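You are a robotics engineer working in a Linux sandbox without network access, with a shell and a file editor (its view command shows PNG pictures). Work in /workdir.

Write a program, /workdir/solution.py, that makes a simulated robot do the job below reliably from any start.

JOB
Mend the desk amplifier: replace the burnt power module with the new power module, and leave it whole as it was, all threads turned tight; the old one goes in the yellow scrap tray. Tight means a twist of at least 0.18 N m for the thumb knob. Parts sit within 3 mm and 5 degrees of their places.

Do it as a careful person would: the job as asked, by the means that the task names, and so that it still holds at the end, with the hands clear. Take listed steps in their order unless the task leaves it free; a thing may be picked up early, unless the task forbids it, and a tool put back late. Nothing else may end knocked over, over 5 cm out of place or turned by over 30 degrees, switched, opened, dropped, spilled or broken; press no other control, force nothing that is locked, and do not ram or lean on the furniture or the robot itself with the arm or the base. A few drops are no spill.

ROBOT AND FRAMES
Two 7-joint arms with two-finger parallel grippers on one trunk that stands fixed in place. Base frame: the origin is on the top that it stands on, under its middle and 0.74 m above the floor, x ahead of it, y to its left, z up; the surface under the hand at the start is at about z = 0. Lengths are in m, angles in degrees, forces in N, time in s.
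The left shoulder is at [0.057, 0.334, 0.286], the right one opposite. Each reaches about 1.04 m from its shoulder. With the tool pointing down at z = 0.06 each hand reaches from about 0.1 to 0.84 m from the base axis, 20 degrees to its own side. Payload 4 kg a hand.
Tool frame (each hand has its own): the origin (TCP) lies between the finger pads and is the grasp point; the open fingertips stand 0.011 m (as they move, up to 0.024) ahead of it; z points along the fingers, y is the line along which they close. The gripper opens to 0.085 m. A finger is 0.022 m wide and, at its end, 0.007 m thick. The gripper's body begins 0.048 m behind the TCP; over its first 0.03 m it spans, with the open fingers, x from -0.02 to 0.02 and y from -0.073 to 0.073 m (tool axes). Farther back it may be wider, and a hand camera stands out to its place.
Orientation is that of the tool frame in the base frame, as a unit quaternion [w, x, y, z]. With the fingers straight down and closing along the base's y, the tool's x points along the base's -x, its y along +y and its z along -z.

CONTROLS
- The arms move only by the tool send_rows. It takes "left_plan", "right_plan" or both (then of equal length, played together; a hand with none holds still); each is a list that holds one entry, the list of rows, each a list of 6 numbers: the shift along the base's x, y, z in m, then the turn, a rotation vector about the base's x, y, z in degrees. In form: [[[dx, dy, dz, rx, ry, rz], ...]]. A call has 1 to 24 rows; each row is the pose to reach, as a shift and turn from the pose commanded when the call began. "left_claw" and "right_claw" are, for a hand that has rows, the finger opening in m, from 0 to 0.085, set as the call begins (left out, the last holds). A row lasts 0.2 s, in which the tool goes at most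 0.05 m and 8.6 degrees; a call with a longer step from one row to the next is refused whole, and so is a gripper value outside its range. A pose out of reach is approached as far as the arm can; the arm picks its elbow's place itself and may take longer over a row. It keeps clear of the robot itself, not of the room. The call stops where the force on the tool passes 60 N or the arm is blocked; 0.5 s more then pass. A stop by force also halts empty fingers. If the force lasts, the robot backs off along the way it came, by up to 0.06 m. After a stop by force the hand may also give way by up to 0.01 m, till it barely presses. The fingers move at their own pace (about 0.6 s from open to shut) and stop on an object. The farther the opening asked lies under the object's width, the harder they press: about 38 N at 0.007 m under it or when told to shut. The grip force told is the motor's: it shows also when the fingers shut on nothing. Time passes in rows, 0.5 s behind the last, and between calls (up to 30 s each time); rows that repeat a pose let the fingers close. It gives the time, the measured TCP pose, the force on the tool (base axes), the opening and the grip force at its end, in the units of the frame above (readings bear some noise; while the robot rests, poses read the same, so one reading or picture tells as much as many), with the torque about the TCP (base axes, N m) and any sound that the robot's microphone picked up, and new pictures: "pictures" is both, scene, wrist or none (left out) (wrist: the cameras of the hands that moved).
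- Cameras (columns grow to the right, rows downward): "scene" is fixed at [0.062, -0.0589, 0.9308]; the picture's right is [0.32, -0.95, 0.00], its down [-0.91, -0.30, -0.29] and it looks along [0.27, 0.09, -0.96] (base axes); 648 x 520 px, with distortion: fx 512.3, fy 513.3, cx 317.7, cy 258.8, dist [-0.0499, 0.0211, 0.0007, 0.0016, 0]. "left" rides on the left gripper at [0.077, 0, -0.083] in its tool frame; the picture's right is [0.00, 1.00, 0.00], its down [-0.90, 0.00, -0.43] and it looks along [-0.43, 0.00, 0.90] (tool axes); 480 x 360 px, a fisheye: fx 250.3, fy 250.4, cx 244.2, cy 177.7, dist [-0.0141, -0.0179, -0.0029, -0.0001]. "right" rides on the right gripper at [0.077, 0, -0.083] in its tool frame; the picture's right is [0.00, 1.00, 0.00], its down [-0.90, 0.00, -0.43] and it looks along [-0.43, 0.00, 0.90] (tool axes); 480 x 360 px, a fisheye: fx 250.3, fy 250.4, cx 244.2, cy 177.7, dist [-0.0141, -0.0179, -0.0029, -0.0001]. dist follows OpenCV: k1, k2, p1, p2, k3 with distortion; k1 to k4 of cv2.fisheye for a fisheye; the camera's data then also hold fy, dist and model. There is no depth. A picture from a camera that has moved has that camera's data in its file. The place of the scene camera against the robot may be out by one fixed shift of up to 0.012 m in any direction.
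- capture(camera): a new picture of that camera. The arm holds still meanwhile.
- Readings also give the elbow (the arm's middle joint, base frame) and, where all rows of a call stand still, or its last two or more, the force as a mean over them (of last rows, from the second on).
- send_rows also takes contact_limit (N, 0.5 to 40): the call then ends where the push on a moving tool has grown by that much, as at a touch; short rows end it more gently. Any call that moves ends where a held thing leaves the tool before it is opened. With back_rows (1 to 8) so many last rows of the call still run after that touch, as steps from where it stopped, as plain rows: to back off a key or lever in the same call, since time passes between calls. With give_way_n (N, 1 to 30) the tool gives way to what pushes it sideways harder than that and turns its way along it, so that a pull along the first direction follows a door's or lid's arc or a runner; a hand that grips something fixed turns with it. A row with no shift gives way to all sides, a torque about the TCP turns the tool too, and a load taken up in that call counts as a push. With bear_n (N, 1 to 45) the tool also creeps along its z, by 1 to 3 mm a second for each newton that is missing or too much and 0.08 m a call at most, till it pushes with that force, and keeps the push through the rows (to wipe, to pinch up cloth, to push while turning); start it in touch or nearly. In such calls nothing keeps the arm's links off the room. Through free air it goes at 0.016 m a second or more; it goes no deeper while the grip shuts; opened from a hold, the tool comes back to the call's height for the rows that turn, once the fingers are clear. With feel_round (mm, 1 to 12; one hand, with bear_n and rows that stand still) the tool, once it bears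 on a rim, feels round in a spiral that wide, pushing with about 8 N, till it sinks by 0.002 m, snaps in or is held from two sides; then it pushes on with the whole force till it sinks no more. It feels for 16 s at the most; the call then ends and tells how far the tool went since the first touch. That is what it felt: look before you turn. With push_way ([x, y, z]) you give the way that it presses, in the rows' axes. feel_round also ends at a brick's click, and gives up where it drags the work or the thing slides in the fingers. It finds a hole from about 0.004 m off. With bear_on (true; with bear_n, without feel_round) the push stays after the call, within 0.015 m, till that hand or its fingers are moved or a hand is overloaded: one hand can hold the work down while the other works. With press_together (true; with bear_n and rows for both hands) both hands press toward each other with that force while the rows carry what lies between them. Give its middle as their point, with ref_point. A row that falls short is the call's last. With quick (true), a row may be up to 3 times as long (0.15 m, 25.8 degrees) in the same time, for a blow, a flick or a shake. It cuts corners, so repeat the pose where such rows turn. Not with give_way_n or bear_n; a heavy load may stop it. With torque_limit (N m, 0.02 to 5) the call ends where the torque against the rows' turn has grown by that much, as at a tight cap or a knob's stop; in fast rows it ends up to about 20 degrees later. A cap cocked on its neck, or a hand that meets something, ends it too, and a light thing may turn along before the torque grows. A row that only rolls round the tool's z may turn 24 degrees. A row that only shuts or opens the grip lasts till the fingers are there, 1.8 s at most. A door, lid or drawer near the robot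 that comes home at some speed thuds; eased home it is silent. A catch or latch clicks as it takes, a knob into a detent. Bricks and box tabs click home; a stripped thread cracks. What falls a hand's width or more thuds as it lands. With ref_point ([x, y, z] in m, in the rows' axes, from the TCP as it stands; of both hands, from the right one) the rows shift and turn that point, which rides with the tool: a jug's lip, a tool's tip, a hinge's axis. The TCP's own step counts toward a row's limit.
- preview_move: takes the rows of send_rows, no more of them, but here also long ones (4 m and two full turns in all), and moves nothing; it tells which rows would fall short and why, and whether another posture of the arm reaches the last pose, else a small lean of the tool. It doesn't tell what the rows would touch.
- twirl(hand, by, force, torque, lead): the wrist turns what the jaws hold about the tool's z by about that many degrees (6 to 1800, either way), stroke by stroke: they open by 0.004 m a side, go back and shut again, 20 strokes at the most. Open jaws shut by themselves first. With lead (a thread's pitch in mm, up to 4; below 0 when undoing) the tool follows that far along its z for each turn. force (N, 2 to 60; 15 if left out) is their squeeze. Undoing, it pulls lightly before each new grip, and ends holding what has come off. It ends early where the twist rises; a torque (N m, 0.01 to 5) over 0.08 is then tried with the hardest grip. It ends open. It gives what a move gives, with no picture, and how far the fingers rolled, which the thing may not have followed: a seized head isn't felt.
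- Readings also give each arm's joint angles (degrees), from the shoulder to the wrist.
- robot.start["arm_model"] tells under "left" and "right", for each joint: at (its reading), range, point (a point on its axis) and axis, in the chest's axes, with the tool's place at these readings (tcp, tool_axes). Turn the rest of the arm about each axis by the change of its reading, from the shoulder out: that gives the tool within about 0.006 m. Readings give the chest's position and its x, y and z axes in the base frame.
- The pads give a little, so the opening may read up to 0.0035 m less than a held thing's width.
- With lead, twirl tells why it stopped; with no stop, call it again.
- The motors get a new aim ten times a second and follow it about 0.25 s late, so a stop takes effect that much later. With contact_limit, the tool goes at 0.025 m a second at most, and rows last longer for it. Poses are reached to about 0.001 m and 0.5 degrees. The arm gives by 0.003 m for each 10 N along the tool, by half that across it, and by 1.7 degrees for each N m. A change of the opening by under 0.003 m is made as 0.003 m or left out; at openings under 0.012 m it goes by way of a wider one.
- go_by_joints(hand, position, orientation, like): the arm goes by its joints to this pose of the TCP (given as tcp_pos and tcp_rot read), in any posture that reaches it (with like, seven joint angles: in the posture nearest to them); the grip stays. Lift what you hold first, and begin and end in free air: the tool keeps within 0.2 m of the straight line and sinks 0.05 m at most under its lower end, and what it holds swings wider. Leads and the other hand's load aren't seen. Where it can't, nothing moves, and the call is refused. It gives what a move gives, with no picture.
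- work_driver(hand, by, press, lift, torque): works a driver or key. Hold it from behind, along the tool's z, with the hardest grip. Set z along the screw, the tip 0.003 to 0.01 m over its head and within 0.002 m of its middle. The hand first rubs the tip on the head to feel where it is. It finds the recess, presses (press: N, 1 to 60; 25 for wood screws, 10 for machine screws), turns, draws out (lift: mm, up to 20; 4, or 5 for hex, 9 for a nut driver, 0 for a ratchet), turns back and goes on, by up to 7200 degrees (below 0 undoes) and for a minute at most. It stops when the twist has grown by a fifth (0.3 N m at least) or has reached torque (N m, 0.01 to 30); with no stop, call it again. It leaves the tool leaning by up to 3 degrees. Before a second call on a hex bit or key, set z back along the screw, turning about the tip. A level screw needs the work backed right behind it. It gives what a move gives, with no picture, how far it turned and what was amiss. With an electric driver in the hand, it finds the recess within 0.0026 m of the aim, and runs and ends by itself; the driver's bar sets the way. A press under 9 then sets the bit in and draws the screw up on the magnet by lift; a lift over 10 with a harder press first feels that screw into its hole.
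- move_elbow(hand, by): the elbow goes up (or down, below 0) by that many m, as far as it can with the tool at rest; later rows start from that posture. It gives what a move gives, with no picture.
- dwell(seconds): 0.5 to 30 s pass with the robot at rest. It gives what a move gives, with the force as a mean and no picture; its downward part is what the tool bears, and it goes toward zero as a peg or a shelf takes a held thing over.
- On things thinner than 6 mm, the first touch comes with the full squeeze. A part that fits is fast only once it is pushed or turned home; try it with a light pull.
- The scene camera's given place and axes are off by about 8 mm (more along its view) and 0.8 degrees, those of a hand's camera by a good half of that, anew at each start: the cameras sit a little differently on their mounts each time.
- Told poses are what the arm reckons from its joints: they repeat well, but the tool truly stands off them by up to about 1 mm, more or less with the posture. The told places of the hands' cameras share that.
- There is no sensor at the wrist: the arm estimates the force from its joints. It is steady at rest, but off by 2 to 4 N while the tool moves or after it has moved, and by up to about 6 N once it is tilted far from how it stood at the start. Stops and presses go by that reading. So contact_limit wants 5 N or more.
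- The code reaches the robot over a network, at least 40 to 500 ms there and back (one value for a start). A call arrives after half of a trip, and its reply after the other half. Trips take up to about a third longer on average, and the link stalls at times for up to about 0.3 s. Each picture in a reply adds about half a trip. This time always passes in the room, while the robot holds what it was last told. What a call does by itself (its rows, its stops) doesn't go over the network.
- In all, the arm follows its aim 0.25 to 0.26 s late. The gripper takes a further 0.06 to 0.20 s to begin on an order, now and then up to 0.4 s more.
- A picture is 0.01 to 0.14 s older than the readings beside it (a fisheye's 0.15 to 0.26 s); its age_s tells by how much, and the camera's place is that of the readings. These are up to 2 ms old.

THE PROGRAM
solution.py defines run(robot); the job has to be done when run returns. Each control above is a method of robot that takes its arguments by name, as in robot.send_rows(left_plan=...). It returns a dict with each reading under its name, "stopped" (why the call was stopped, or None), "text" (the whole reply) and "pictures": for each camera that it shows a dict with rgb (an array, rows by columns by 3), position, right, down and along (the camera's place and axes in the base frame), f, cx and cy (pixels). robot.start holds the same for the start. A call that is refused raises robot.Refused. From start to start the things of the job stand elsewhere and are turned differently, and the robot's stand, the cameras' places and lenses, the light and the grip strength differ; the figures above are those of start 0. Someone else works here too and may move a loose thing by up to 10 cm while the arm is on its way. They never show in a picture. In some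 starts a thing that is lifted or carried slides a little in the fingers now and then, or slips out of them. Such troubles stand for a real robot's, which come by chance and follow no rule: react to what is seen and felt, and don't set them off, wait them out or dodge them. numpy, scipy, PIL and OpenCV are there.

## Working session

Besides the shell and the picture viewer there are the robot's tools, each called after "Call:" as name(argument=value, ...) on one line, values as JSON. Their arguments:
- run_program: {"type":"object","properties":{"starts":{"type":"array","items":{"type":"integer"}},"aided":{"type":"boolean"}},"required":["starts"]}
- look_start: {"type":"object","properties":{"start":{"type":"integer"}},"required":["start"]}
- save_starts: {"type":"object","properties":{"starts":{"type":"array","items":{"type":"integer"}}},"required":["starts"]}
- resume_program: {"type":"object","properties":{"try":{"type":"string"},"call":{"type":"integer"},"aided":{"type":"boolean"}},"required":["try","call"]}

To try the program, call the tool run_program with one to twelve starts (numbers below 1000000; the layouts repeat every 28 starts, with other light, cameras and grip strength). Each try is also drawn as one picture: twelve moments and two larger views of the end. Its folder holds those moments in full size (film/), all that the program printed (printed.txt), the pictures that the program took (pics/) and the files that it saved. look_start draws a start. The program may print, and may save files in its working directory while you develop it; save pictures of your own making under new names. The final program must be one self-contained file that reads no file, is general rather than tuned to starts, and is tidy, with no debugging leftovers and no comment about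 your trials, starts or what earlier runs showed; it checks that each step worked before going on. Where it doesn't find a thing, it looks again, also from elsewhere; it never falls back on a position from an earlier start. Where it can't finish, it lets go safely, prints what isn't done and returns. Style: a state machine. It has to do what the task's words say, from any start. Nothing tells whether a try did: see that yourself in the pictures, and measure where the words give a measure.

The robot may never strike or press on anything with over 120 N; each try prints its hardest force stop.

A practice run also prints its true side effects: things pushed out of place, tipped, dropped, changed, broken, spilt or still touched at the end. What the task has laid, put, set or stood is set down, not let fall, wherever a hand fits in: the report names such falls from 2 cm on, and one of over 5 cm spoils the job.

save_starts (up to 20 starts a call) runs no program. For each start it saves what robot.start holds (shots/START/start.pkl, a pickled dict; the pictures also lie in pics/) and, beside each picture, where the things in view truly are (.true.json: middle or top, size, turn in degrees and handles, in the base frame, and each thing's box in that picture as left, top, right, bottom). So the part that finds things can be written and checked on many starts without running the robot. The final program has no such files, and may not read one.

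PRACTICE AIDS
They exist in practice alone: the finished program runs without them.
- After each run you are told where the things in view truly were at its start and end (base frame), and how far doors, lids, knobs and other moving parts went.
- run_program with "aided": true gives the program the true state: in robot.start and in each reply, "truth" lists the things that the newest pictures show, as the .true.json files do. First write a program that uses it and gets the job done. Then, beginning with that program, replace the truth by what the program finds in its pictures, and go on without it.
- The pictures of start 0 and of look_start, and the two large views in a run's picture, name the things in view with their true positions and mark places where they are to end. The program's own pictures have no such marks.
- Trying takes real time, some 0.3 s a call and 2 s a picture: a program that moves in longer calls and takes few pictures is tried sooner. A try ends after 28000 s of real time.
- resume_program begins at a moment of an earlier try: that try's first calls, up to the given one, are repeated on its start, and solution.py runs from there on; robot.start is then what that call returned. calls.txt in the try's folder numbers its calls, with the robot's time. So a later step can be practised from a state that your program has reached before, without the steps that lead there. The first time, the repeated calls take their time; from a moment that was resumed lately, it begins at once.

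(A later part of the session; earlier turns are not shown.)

View /workdir/tmp/m0.png

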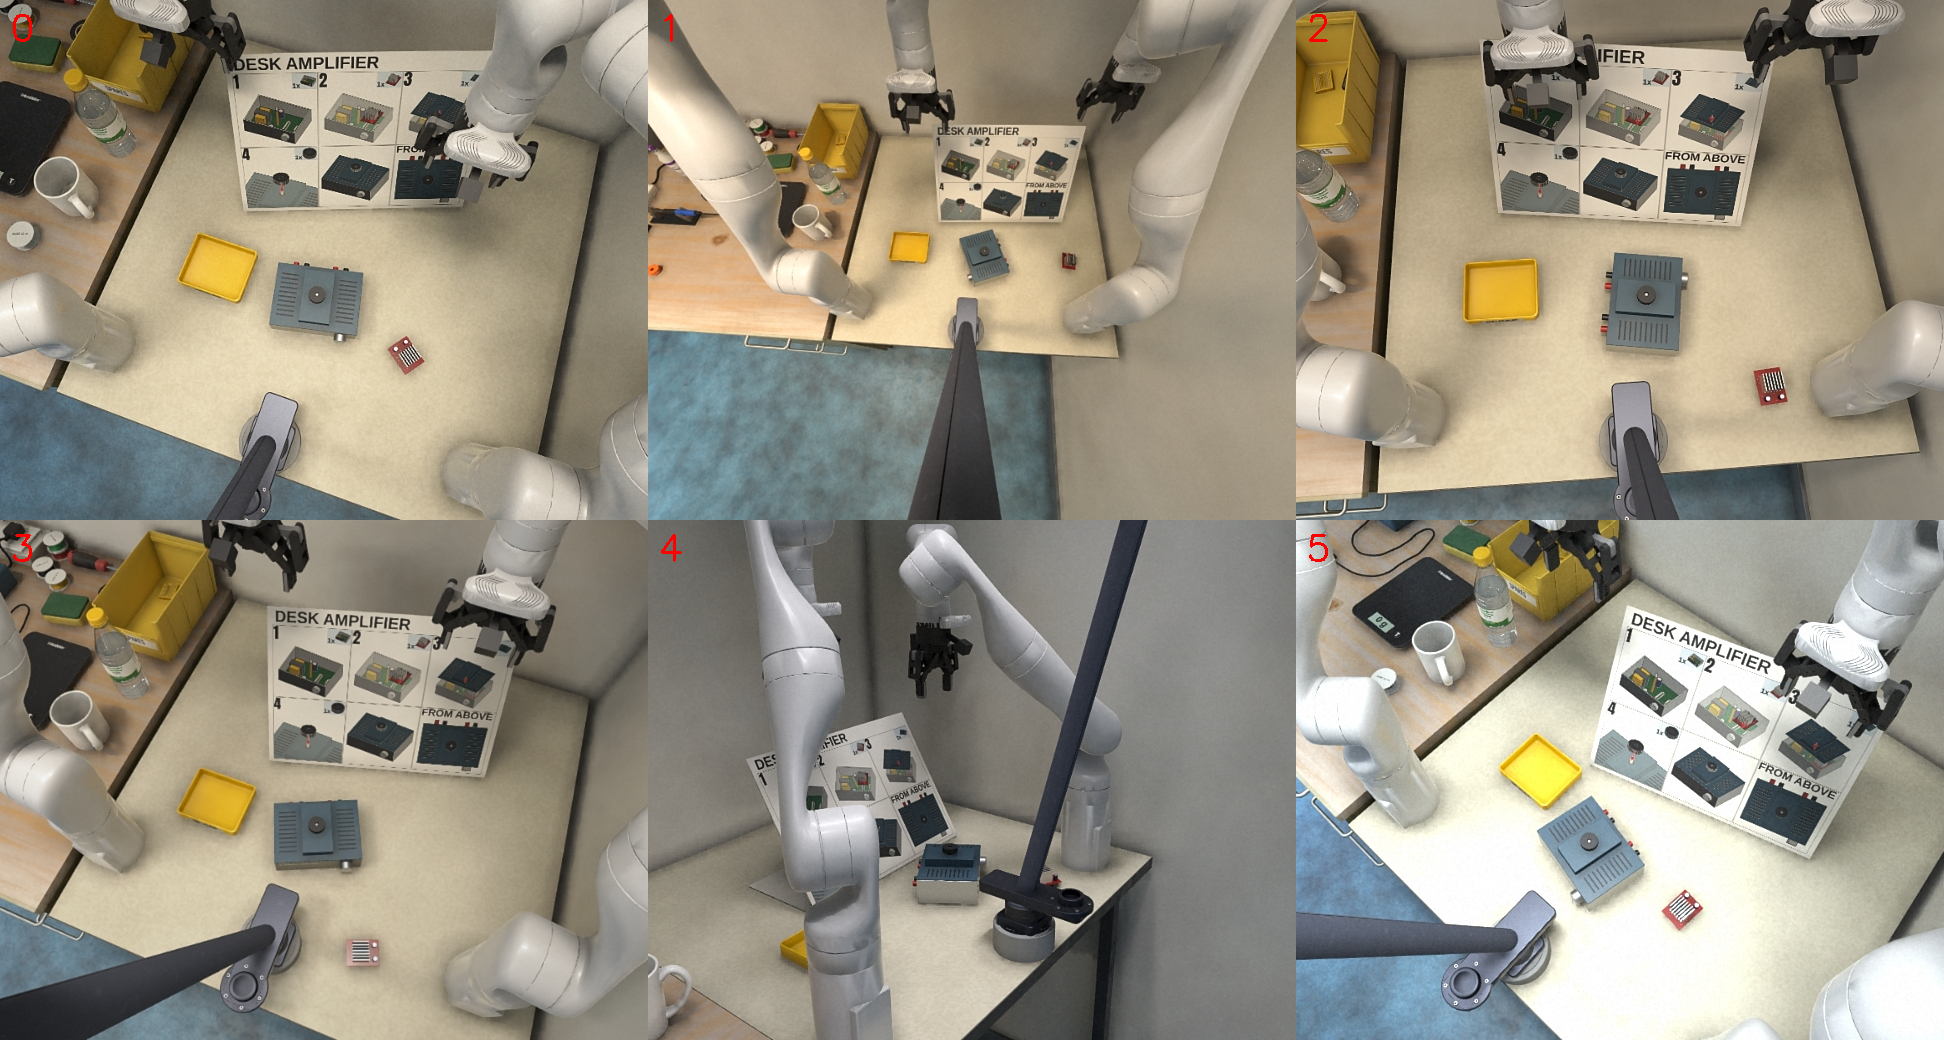

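View /workdir/tmp/m6.png

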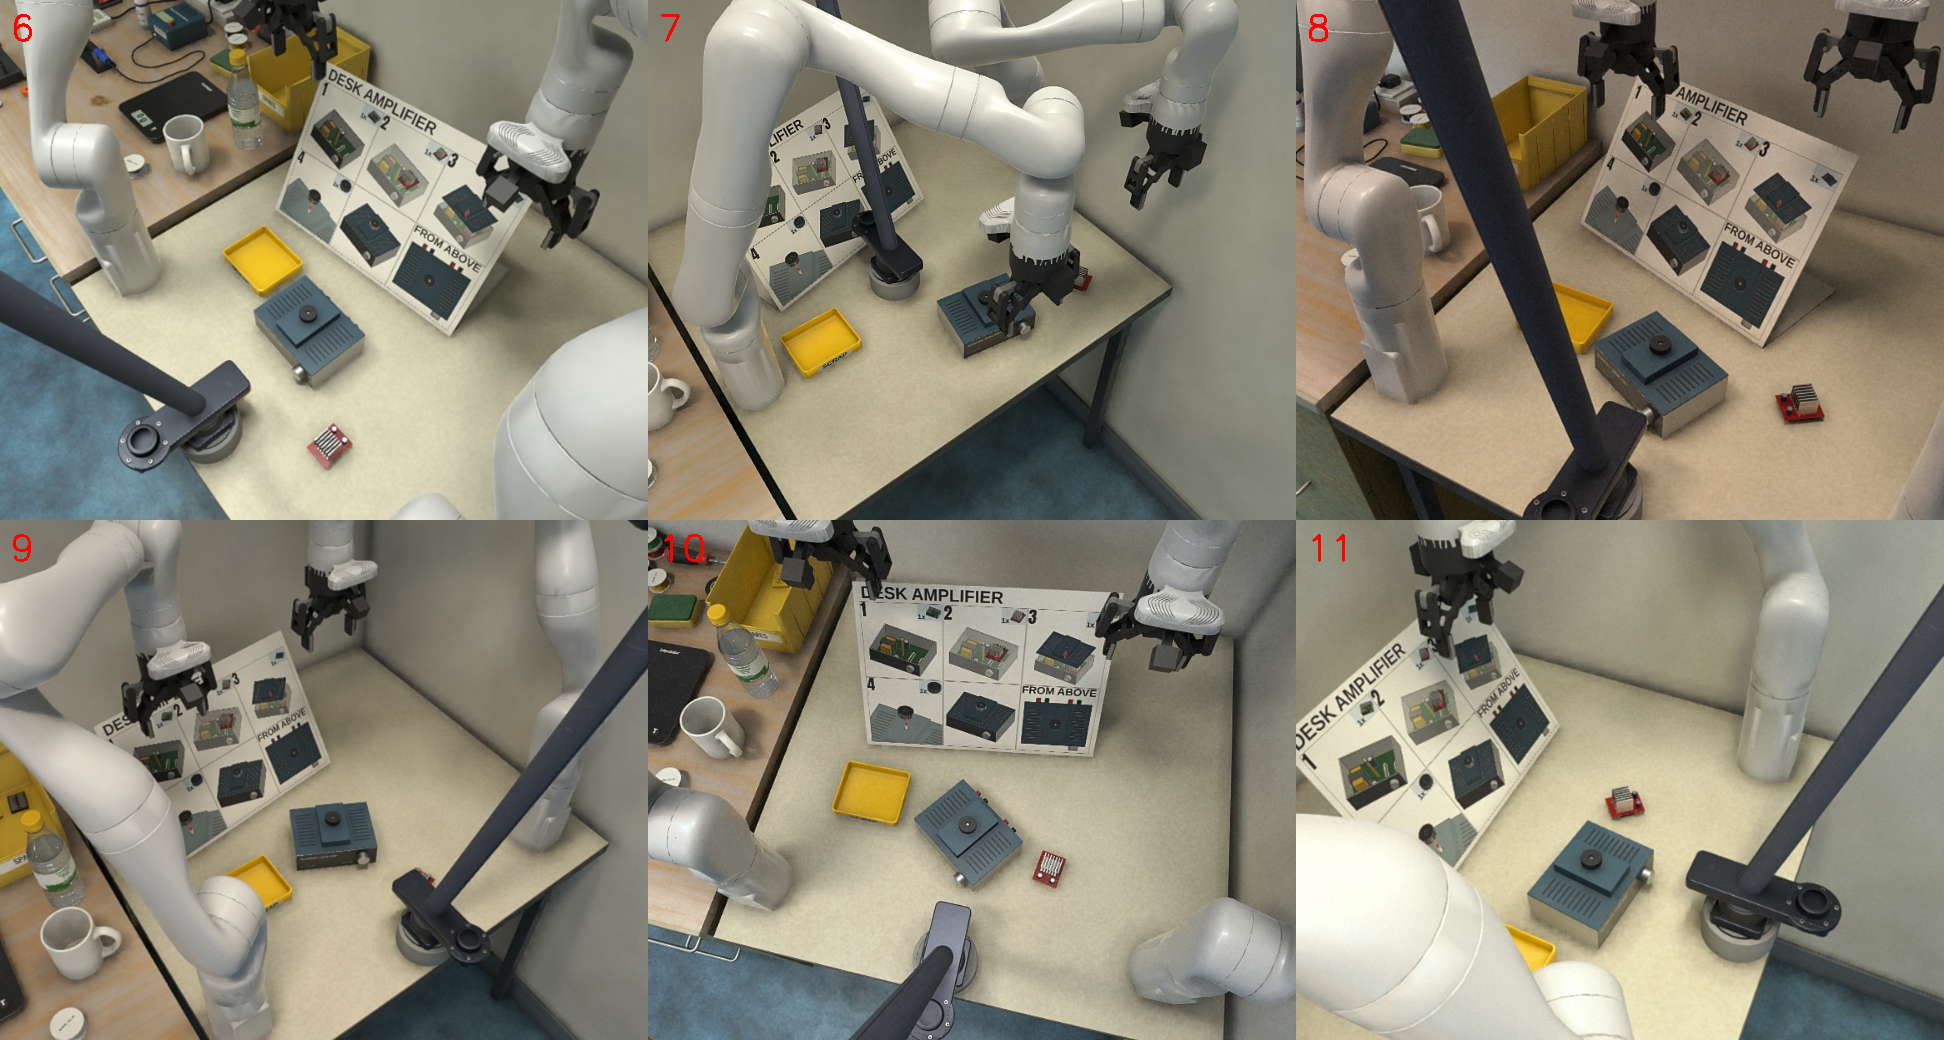

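View /workdir/tmp/m18.png

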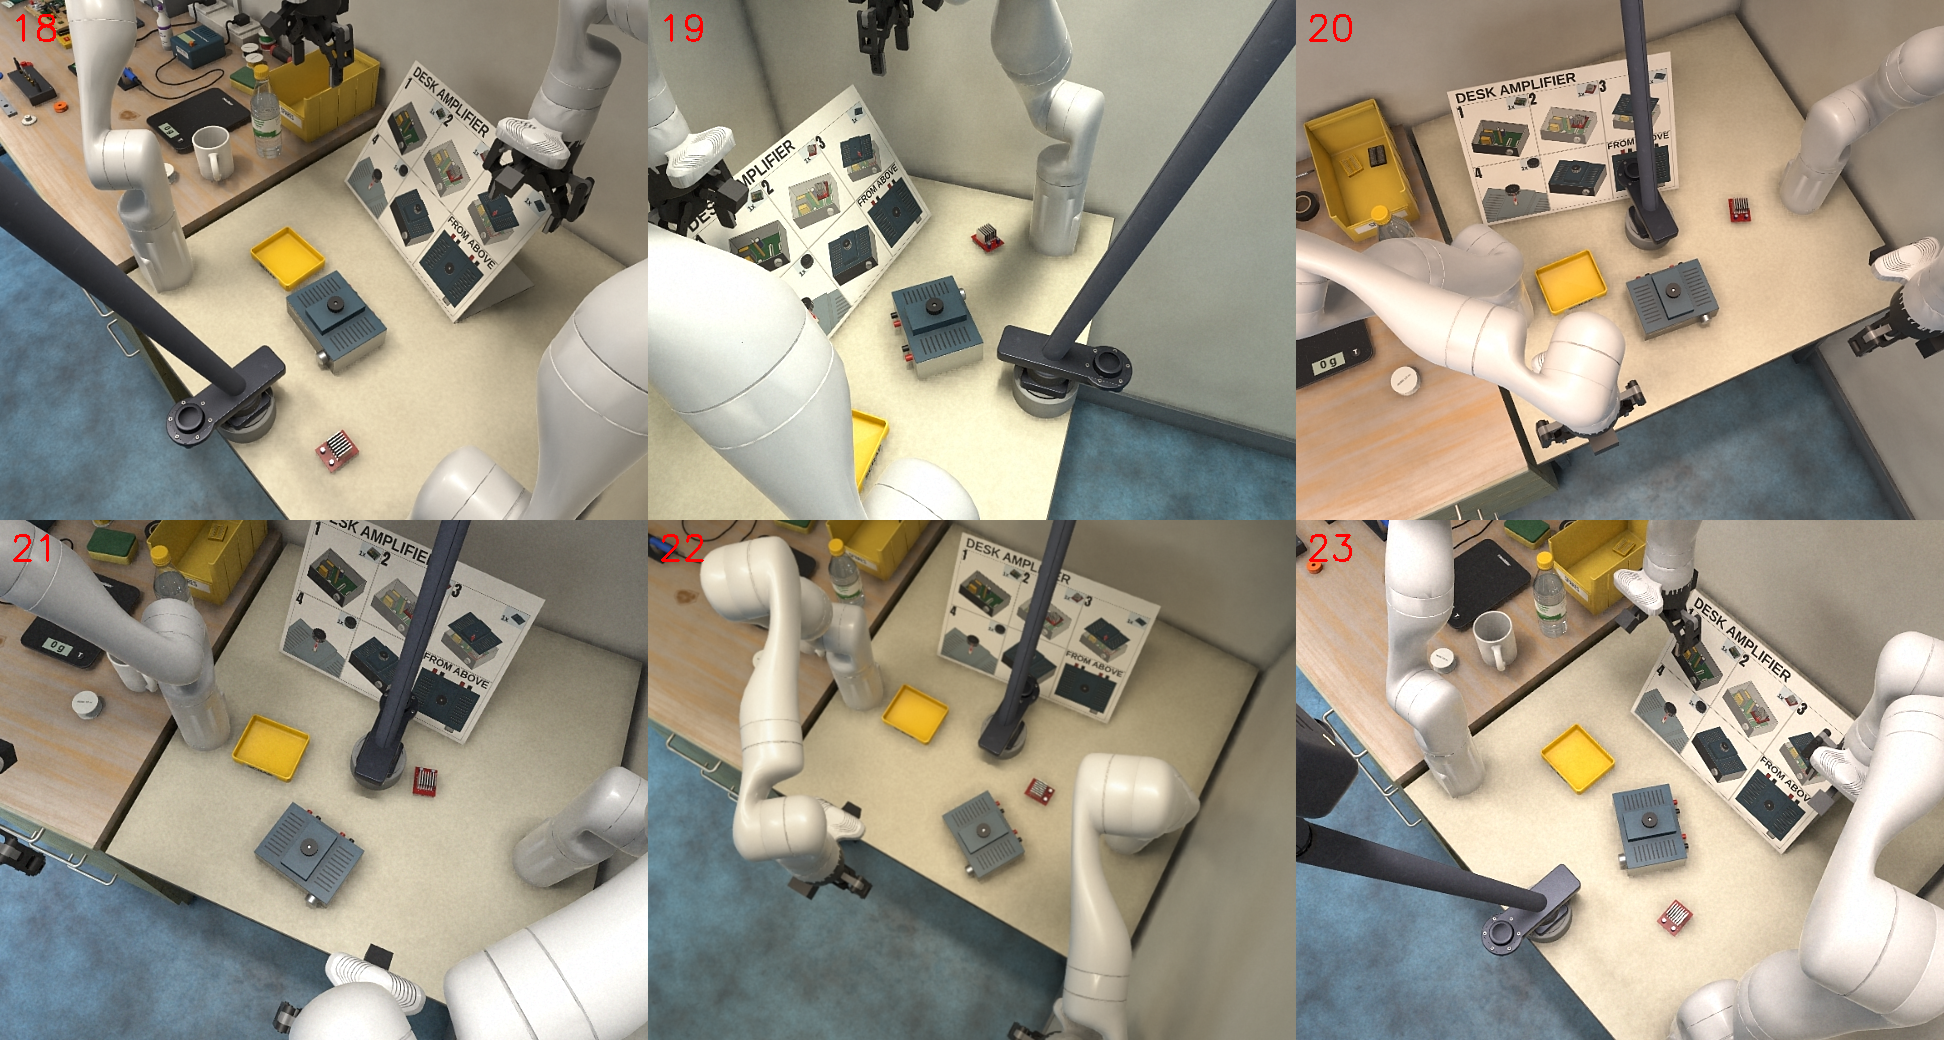

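View /workdir/tmp/m12.png

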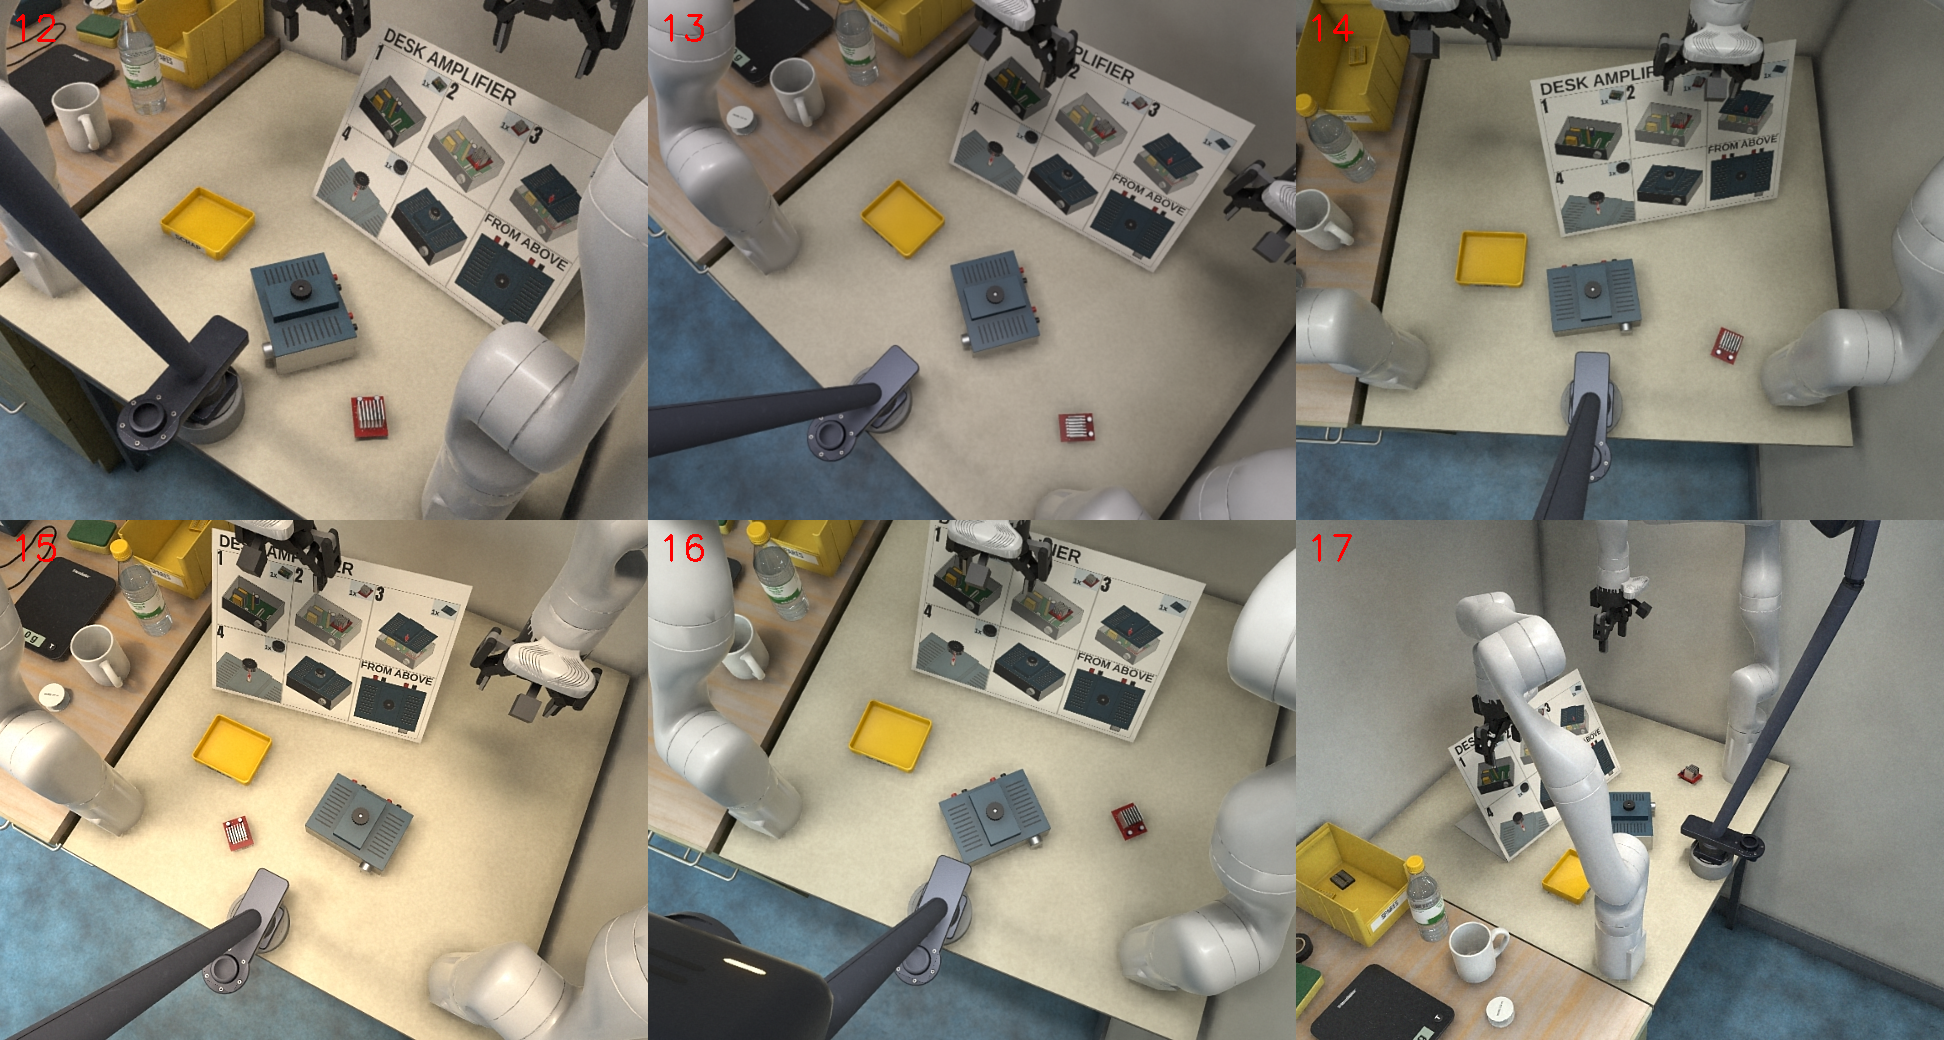

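View /workdir/tmp/m24.png

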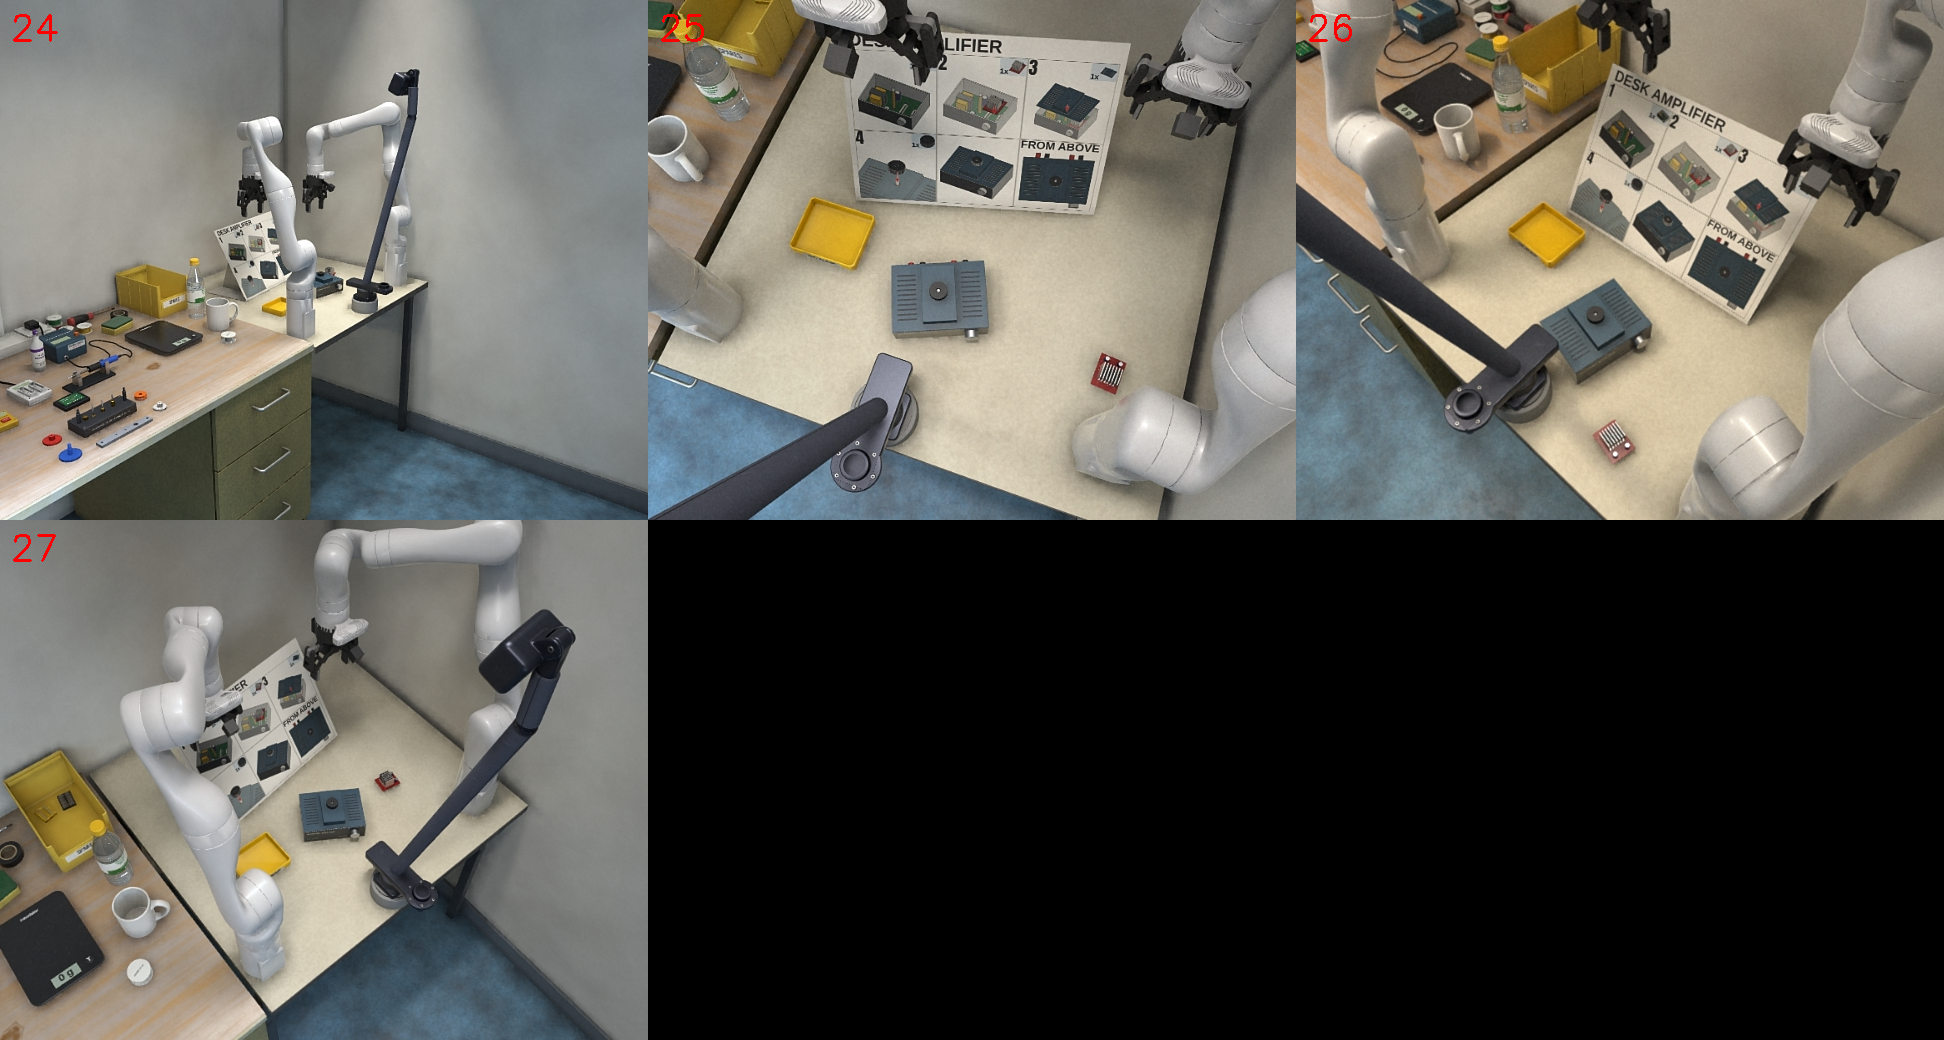

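Call:
look_start(start=21)

```text
clock: 0.0
left_tcp_pos: [0.4499, 0.0921, 0.2764]
left_tcp_rot: [0.0, 0.001, 1.0, 0.0]
left_force: [0.0, 0.0, 0.0]
left_ft_torque: [0.0, 0.0, 0.0]
left_gripper_width: 0.0851
left_gripper_force: 0.1
left_joint angles: [12.5, 24.5, -28.2, 84.2, 11.8, 74.3, 138.3]
left_elbow: [0.2289, 0.2991, 0.6699]
right_tcp_pos: [0.419, -0.3471, 0.3281]
right_tcp_rot: [0.001, 0.001, 1.0, 0.0]
right_force: [0.0, 0.0, 0.0]
right_ft_torque: [0.0, 0.0, 0.0]
right_gripper_width: 0.0851
right_gripper_force: 0.1
right_joint angles: [116.4, -38.4, 77.2, 96.7, 37.4, 92.6, 139.4]
right_elbow: [0.184, -0.5549, 0.619]
chest position: [0.0002, 0.0001, 0.2859]
chest axes: [[1.0, 0.0004, 0.0], [-0.0004, 1.0, 0.0], [0.0, 0.0, 1.0]]
pictures: runs/003_start21/pics/000_scene.png, runs/003_start21/pics/000_right.png, runs/003_start21/pics/000_left.png
```

```bash
cd /workdir; cat > tmp/a.py <<'E'
import pickle, numpy as np, cv2, json
for s in (7,20,21,22):
    for c in ('scene','left','right'):
        t=json.load(open(f'shots/{s}/pics/000_{c}.true.json'))['things']
        print(s,c,[(x['name'],x.get('centre',x.get('top'))) for x in t])
d=pickle.load(open(f'shots/12/start.pkl','rb'))
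im=d['pictures']['scene']['rgb'][:,:,::-1]
d=pickle.load(open(f'shots/25/start.pkl','rb'))
im=d['pictures']['scene']['rgb'][:,:,::-1]
cv2.imwrite('tmp/leaf.png',cv2.resize(im[20:220,190:490],None,fx=5,fy=5,interpolation=cv2.INTER_CUBIC))
E
python3 tmp/a.py
```

```text
7 scene [('amplifier case', [0.193, 0.08, 0.04]), ('amplifier lid', [0.192, 0.08, 0.055]), ('new power module', [0.221, 0.289, 0.018]), ('thumb knob', [0.192, 0.08, 0.075]), ('scrap tray', [0.05, -0.195, 0.004])]
7 left [('amplifier case', [0.193, 0.08, 0.04]), ('amplifier lid', [0.192, 0.08, 0.055]), ('new power module', [0.221, 0.289, 0.018]), ('thumb knob', [0.192, 0.08, 0.075]), ('scrap tray', [0.05, -0.195, 0.004])]
7 right [('amplifier case', [0.193, 0.08, 0.04]), ('amplifier lid', [0.192, 0.08, 0.055]), ('new power module', [0.221, 0.289, 0.018]), ('thumb knob', [0.192, 0.08, 0.075]), ('scrap tray', [0.05, -0.195, 0.004])]
20 scene [('amplifier case', [0.168, -0.03, 0.04]), ('amplifier lid', [0.167, -0.03, 0.055]), ('new power module', [0.041, 0.19, 0.018]), ('thumb knob', [0.167, -0.03, 0.075]), ('scrap tray', [0.05, -0.195, 0.004])]
20 left [('amplifier case', [0.168, -0.03, 0.04]), ('amplifier lid', [0.167, -0.03, 0.055]), ('new power module', [0.041, 0.19, 0.018]), ('thumb knob', [0.167, -0.03, 0.075]), ('scrap tray', [0.05, -0.195, 0.004])]
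20 right [('amplifier case', [0.168, -0.03, 0.04]), ('amplifier lid', [0.167, -0.03, 0.055]), ('new power module', [0.041, 0.19, 0.018]), ('thumb knob', [0.167, -0.03, 0.075]), ('scrap tray', [0.05, -0.195, 0.004])]
21 scene [('amplifier case', [0.215, -0.047, 0.04]), ('amplifier lid', [0.214, -0.046, 0.055]), ('new power module', [-0.002, 0.095, 0.018]), ('thumb knob', [0.214, -0.046, 0.075]), ('scrap tray', [0.05, -0.195, 0.004])]
21 left [('amplifier case', [0.215, -0.047, 0.04]), ('amplifier lid', [0.214, -0.046, 0.055]), ('new power module', [-0.002, 0.095, 0.018]), ('thumb knob', [0.214, -0.046, 0.075]), ('scrap tray', [0.05, -0.195, 0.004])]
21 right [('amplifier case', [0.215, -0.047, 0.04]), ('amplifier lid', [0.214, -0.046, 0.055]), ('new power module', [-0.002, 0.095, 0.018]), ('thumb knob', [0.214, -0.046, 0.075]), ('scrap tray', [0.05, -0.195, 0.004])]
22 scene [('amplifier case', [0.22, 0.071, 0.04]), ('amplifier lid', [0.22, 0.072, 0.055]), ('new power module', [0.071, 0.129, 0.018]), ('thumb knob', [0.22, 0.072, 0.075]), ('scrap tray', [0.05, -0.195, 0.004])]
22 left [('amplifier case', [0.22, 0.071, 0.04]), ('amplifier lid', [0.22, 0.072, 0.055]), ('new power module', [0.071, 0.129, 0.018]), ('thumb knob', [0.22, 0.072, 0.075]), ('scrap tray', [0.05, -0.195, 0.004])]
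22 right [('amplifier case', [0.22, 0.071, 0.04]), ('amplifier lid', [0.22, 0.072, 0.055]), ('new power module', [0.071, 0.129, 0.018]), ('thumb knob', [0.22, 0.072, 0.075]), ('scrap tray', [0.05, -0.195, 0.004])]
```

View /workdir/tmp/leaf.png

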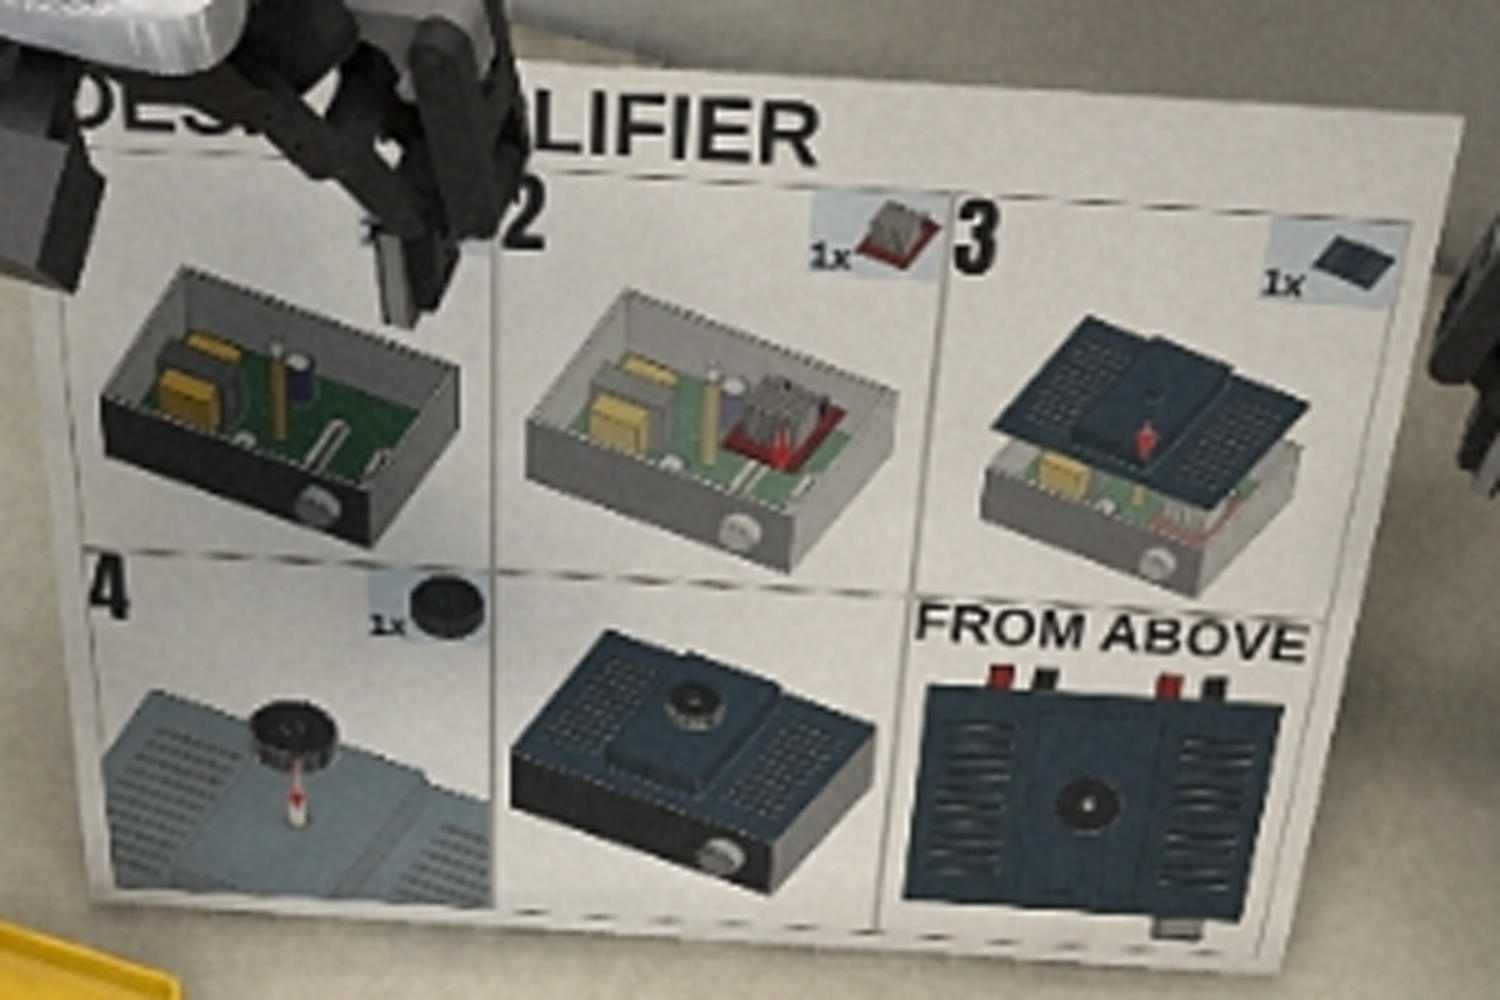

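View /workdir/runs/003_start21/pics/000_scene.png

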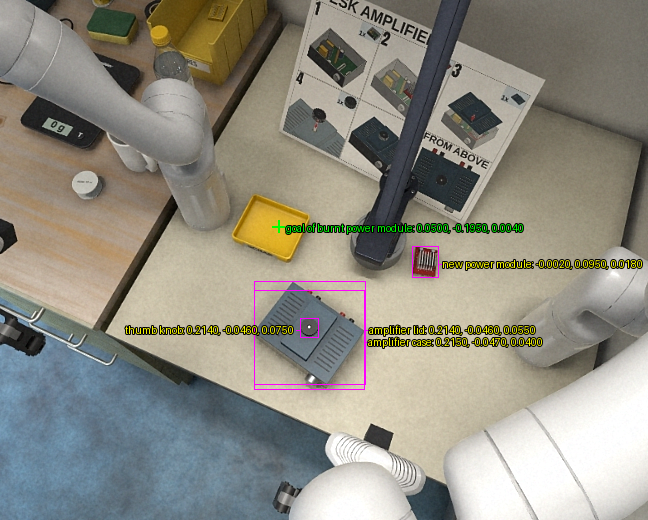

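```bash
cd /workdir; cat > tmp/a.py <<'E'
import pickle, numpy as np, cv2, json
ims=[]
for s in range(28):
    d=pickle.load(open(f'shots/{s}/start.pkl','rb'))
    for c in ('left','right'):
        p=d['pictures'][c]
        if s<6: ims.append(p['rgb'][:,:,::-1])
    p=d['pictures']['right']; q=d['pictures']['scene']
    print(s,p['f'],p['cx'],p['cy'],p['dist'],p['rgb'].shape,p['model'],'|',q['f'],q['model'],q['rgb'].shape, d['left_joint angles'], d['right_joint angles'])
cv2.imwrite('tmp/w.png',np.vstack([np.hstack(ims[i*4:i*4+4]) for i in range(3)]))
E
python3 tmp/a.py
```

```text
0 250.3 244.2 177.7 [-0.0141 -0.0179 -0.0029 -0.0001] (360, 480, 3) fisheye | 512.3 radial (520, 648, 3) [-35.6, 34.4, -75.9, 87.2, 33.4, 84.4, 138.8] [0.2, 21.2, -36.7, 90.9, 13.1, 72.3, 141.0]
1 250.3 244.2 177.7 [-0.0141 -0.0179 -0.0029 -0.0001] (360, 480, 3) fisheye | 257.8 radial (520, 648, 3) [1.9, 21.5, -37.6, 84.7, 13.2, 78.3, 139.7] [32.7, 31.8, 54.9, 79.8, -25.8, 81.4, -158.3]
2 250.3 244.2 177.7 [-0.0141 -0.0179 -0.0029 -0.0001] (360, 480, 3) fisheye | 583.8 radial (520, 648, 3) [13.3, 25.4, -27.4, 86.1, 12.0, 71.4, 137.8] [-18.0, 9.1, -40.6, 92.6, 6.0, 80.5, 156.8]
3 250.3 244.2 177.7 [-0.0141 -0.0179 -0.0029 -0.0001] (360, 480, 3) fisheye | 508.6 radial (520, 648, 3) [4.8, 13.7, -24.7, 81.7, 5.7, 85.7, 150.7] [-8.0, 18.2, -44.6, 84.9, 12.9, 82.1, 142.9]
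4 250.3 244.2 177.7 [-0.0141 -0.0179 -0.0029 -0.0001] (360, 480, 3) fisheye | 664.3 radial (520, 648, 3) [34.7, 26.4, -4.1, 61.5, 1.9, 92.1, 141.7] [-127.7, -44.8, -74.0, 92.9, -43.6, 99.1, -128.9]
5 250.3 244.2 177.7 [-0.0141 -0.0179 -0.0029 -0.0001] (360, 480, 3) fisheye | 553.9 radial (520, 648, 3) [-40.0, 26.1, -85.2, 91.5, 26.1, 86.5, 133.8] [-4.7, 18.3, -41.9, 82.2, 12.2, 84.1, 143.0]
6 250.3 244.2 177.7 [-0.0141 -0.0179 -0.0029 -0.0001] (360, 480, 3) fisheye | 524.7 radial (520, 648, 3) [-46.7, 32.4, -98.0, 94.6, 32.2, 90.3, 127.2] [1.1, 21.1, -35.5, 90.6, 12.7, 72.4, 141.3]
7 250.3 244.2 177.7 [-0.0141 -0.0179 -0.0029 -0.0001] (360, 480, 3) fisheye | 664.3 radial (520, 648, 3) [-110.2, -40.5, -59.5, 113.1, -34.0, 90.3, -122.0] [47.1, 23.0, 0.1, 83.9, 0.0, 73.2, 133.1]
8 250.3 244.2 177.7 [-0.0141 -0.0179 -0.0029 -0.0001] (360, 480, 3) fisheye | 634.5 radial (520, 648, 3) [0.0, 15.5, -29.2, 94.1, 7.9, 72.5, 149.3] [-1.4, 20.7, -41.7, 81.3, 13.7, 83.2, 140.0]
9 250.3 244.2 177.7 [-0.0141 -0.0179 -0.0029 -0.0001] (360, 480, 3) fisheye | 664.3 radial (520, 648, 3) [-36.3, 24.8, -78.6, 94.3, 24.7, 81.2, 134.8] [6.1, 21.8, -34.3, 80.7, 12.2, 81.1, 139.6]
10 250.3 244.2 177.7 [-0.0141 -0.0179 -0.0029 -0.0001] (360, 480, 3) fisheye | 537.3 radial (520, 648, 3) [-0.5, 7.3, -20.6, 89.4, 2.5, 83.7, 159.8] [-15.6, 16.8, -47.9, 94.0, 12.9, 74.8, 145.6]
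11 250.3 244.2 177.7 [-0.0141 -0.0179 -0.0029 -0.0001] (360, 480, 3) fisheye | 664.3 radial (520, 648, 3) [-37.2, 24.1, -64.4, 85.9, 21.8, 83.5, 152.3] [9.9, 23.6, -30.8, 83.9, 12.2, 75.7, 138.6]
12 250.3 244.2 177.7 [-0.0141 -0.0179 -0.0029 -0.0001] (360, 480, 3) fisheye | 628.5 radial (520, 648, 3) [10.6, 23.3, -27.4, 88.8, 11.1, 70.6, 140.3] [-15.1, 13.1, -45.1, 84.9, 9.3, 85.8, 150.0]
13 250.3 244.2 177.7 [-0.0141 -0.0179 -0.0029 -0.0001] (360, 480, 3) fisheye | 562.8 radial (520, 648, 3) [8.8, 19.8, -27.6, 83.4, 9.2, 79.1, 143.3] [-10.4, 19.7, -27.1, 91.2, 9.3, 71.4, 161.7]
14 250.3 244.2 177.7 [-0.0141 -0.0179 -0.0029 -0.0001] (360, 480, 3) fisheye | 534.8 radial (520, 648, 3) [-2.7, 12.2, -30.6, 84.5, 6.2, 84.9, 152.1] [0.0, 20.6, -36.4, 90.9, 12.6, 72.7, 141.6]
15 250.3 244.2 177.7 [-0.0141 -0.0179 -0.0029 -0.0001] (360, 480, 3) fisheye | 506.8 radial (520, 648, 3) [8.2, 16.7, -23.4, 87.0, 6.7, 77.6, 147.8] [-17.3, 15.8, -46.7, 98.1, 12.1, 71.3, 147.6]
16 250.3 244.2 177.7 [-0.0141 -0.0179 -0.0029 -0.0001] (360, 480, 3) fisheye | 608.2 radial (520, 648, 3) [15.0, 25.7, -26.1, 84.8, 11.5, 72.2, 137.7] [43.1, 23.2, 63.3, 86.3, -20.7, 83.2, -159.4]
17 250.3 244.2 177.7 [-0.0141 -0.0179 -0.0029 -0.0001] (360, 480, 3) fisheye | 664.3 radial (520, 648, 3) [-12.1, 20.5, -49.2, 92.1, 15.9, 74.8, 140.4] [-26.2, 8.3, -48.0, 91.0, 6.2, 83.4, 157.8]
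18 250.3 244.2 177.7 [-0.0141 -0.0179 -0.0029 -0.0001] (360, 480, 3) fisheye | 504.7 radial (520, 648, 3) [-49.7, 32.3, -100.3, 95.2, 31.8, 91.0, 128.2] [2.6, 23.0, -36.3, 89.7, 14.0, 71.9, 138.9]
19 250.3 244.2 177.7 [-0.0141 -0.0179 -0.0029 -0.0001] (360, 480, 3) fisheye | 540.5 radial (520, 648, 3) [11.5, 25.0, -29.6, 85.0, 12.5, 73.4, 137.5] [75.9, 39.5, 124.1, 101.1, -32.7, 101.5, -131.9]
20 250.3 244.2 177.7 [-0.0141 -0.0179 -0.0029 -0.0001] (360, 480, 3) fisheye | 664.3 radial (520, 648, 3) [-8.6, 19.4, -48.1, 81.3, 14.3, 85.7, 141.1] [118.8, -31.9, 72.6, 102.2, 30.3, 88.6, 130.1]
21 250.3 244.2 177.7 [-0.0141 -0.0179 -0.0029 -0.0001] (360, 480, 3) fisheye | 536.7 radial (520, 648, 3) [12.5, 24.5, -28.2, 84.2, 11.8, 74.3, 138.3] [116.4, -38.4, 77.2, 96.7, 37.4, 92.6, 139.4]
22 250.3 244.2 177.7 [-0.0141 -0.0179 -0.0029 -0.0001] (360, 480, 3) fisheye | 664.3 radial (520, 648, 3) [28.4, 26.3, 48.6, 85.6, -19.9, 77.0, -158.3] [20.8, 22.7, -18.0, 75.0, 6.8, 83.4, 141.6]
23 250.3 244.2 177.7 [-0.0141 -0.0179 -0.0029 -0.0001] (360, 480, 3) fisheye | 664.3 radial (520, 648, 3) [-8.6, 19.6, -44.7, 91.3, 14.1, 75.0, 141.9] [-18.4, 9.4, -41.0, 94.5, 6.3, 78.4, 156.5]
24 250.3 244.2 177.7 [-0.0141 -0.0179 -0.0029 -0.0001] (360, 480, 3) fisheye | 664.3 radial (520, 648, 3) [-0.1, 20.2, -39.6, 80.5, 12.8, 83.8, 140.8] [-20.0, 12.2, -44.8, 99.1, 9.0, 72.4, 153.2]
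25 250.3 244.2 177.7 [-0.0141 -0.0179 -0.0029 -0.0001] (360, 480, 3) fisheye | 571.1 radial (520, 648, 3) [24.5, 10.3, -15.6, 86.1, 2.7, 84.0, 139.9] [-6.4, 19.3, -20.9, 93.6, 7.2, 68.3, 163.9]
26 250.3 244.2 177.7 [-0.0141 -0.0179 -0.0029 -0.0001] (360, 480, 3) fisheye | 522.9 radial (520, 648, 3) [-4.3, 17.8, -39.8, 85.2, 11.4, 81.1, 144.1] [-18.4, 14.5, -45.6, 99.7, 10.9, 70.4, 150.0]
27 250.3 244.2 177.7 [-0.0141 -0.0179 -0.0029 -0.0001] (360, 480, 3) fisheye | 664.3 radial (520, 648, 3) [-6.9, 19.6, -42.2, 92.8, 13.7, 72.8, 142.4] [-9.9, 19.8, -45.7, 92.8, 14.6, 73.7, 141.7]
```

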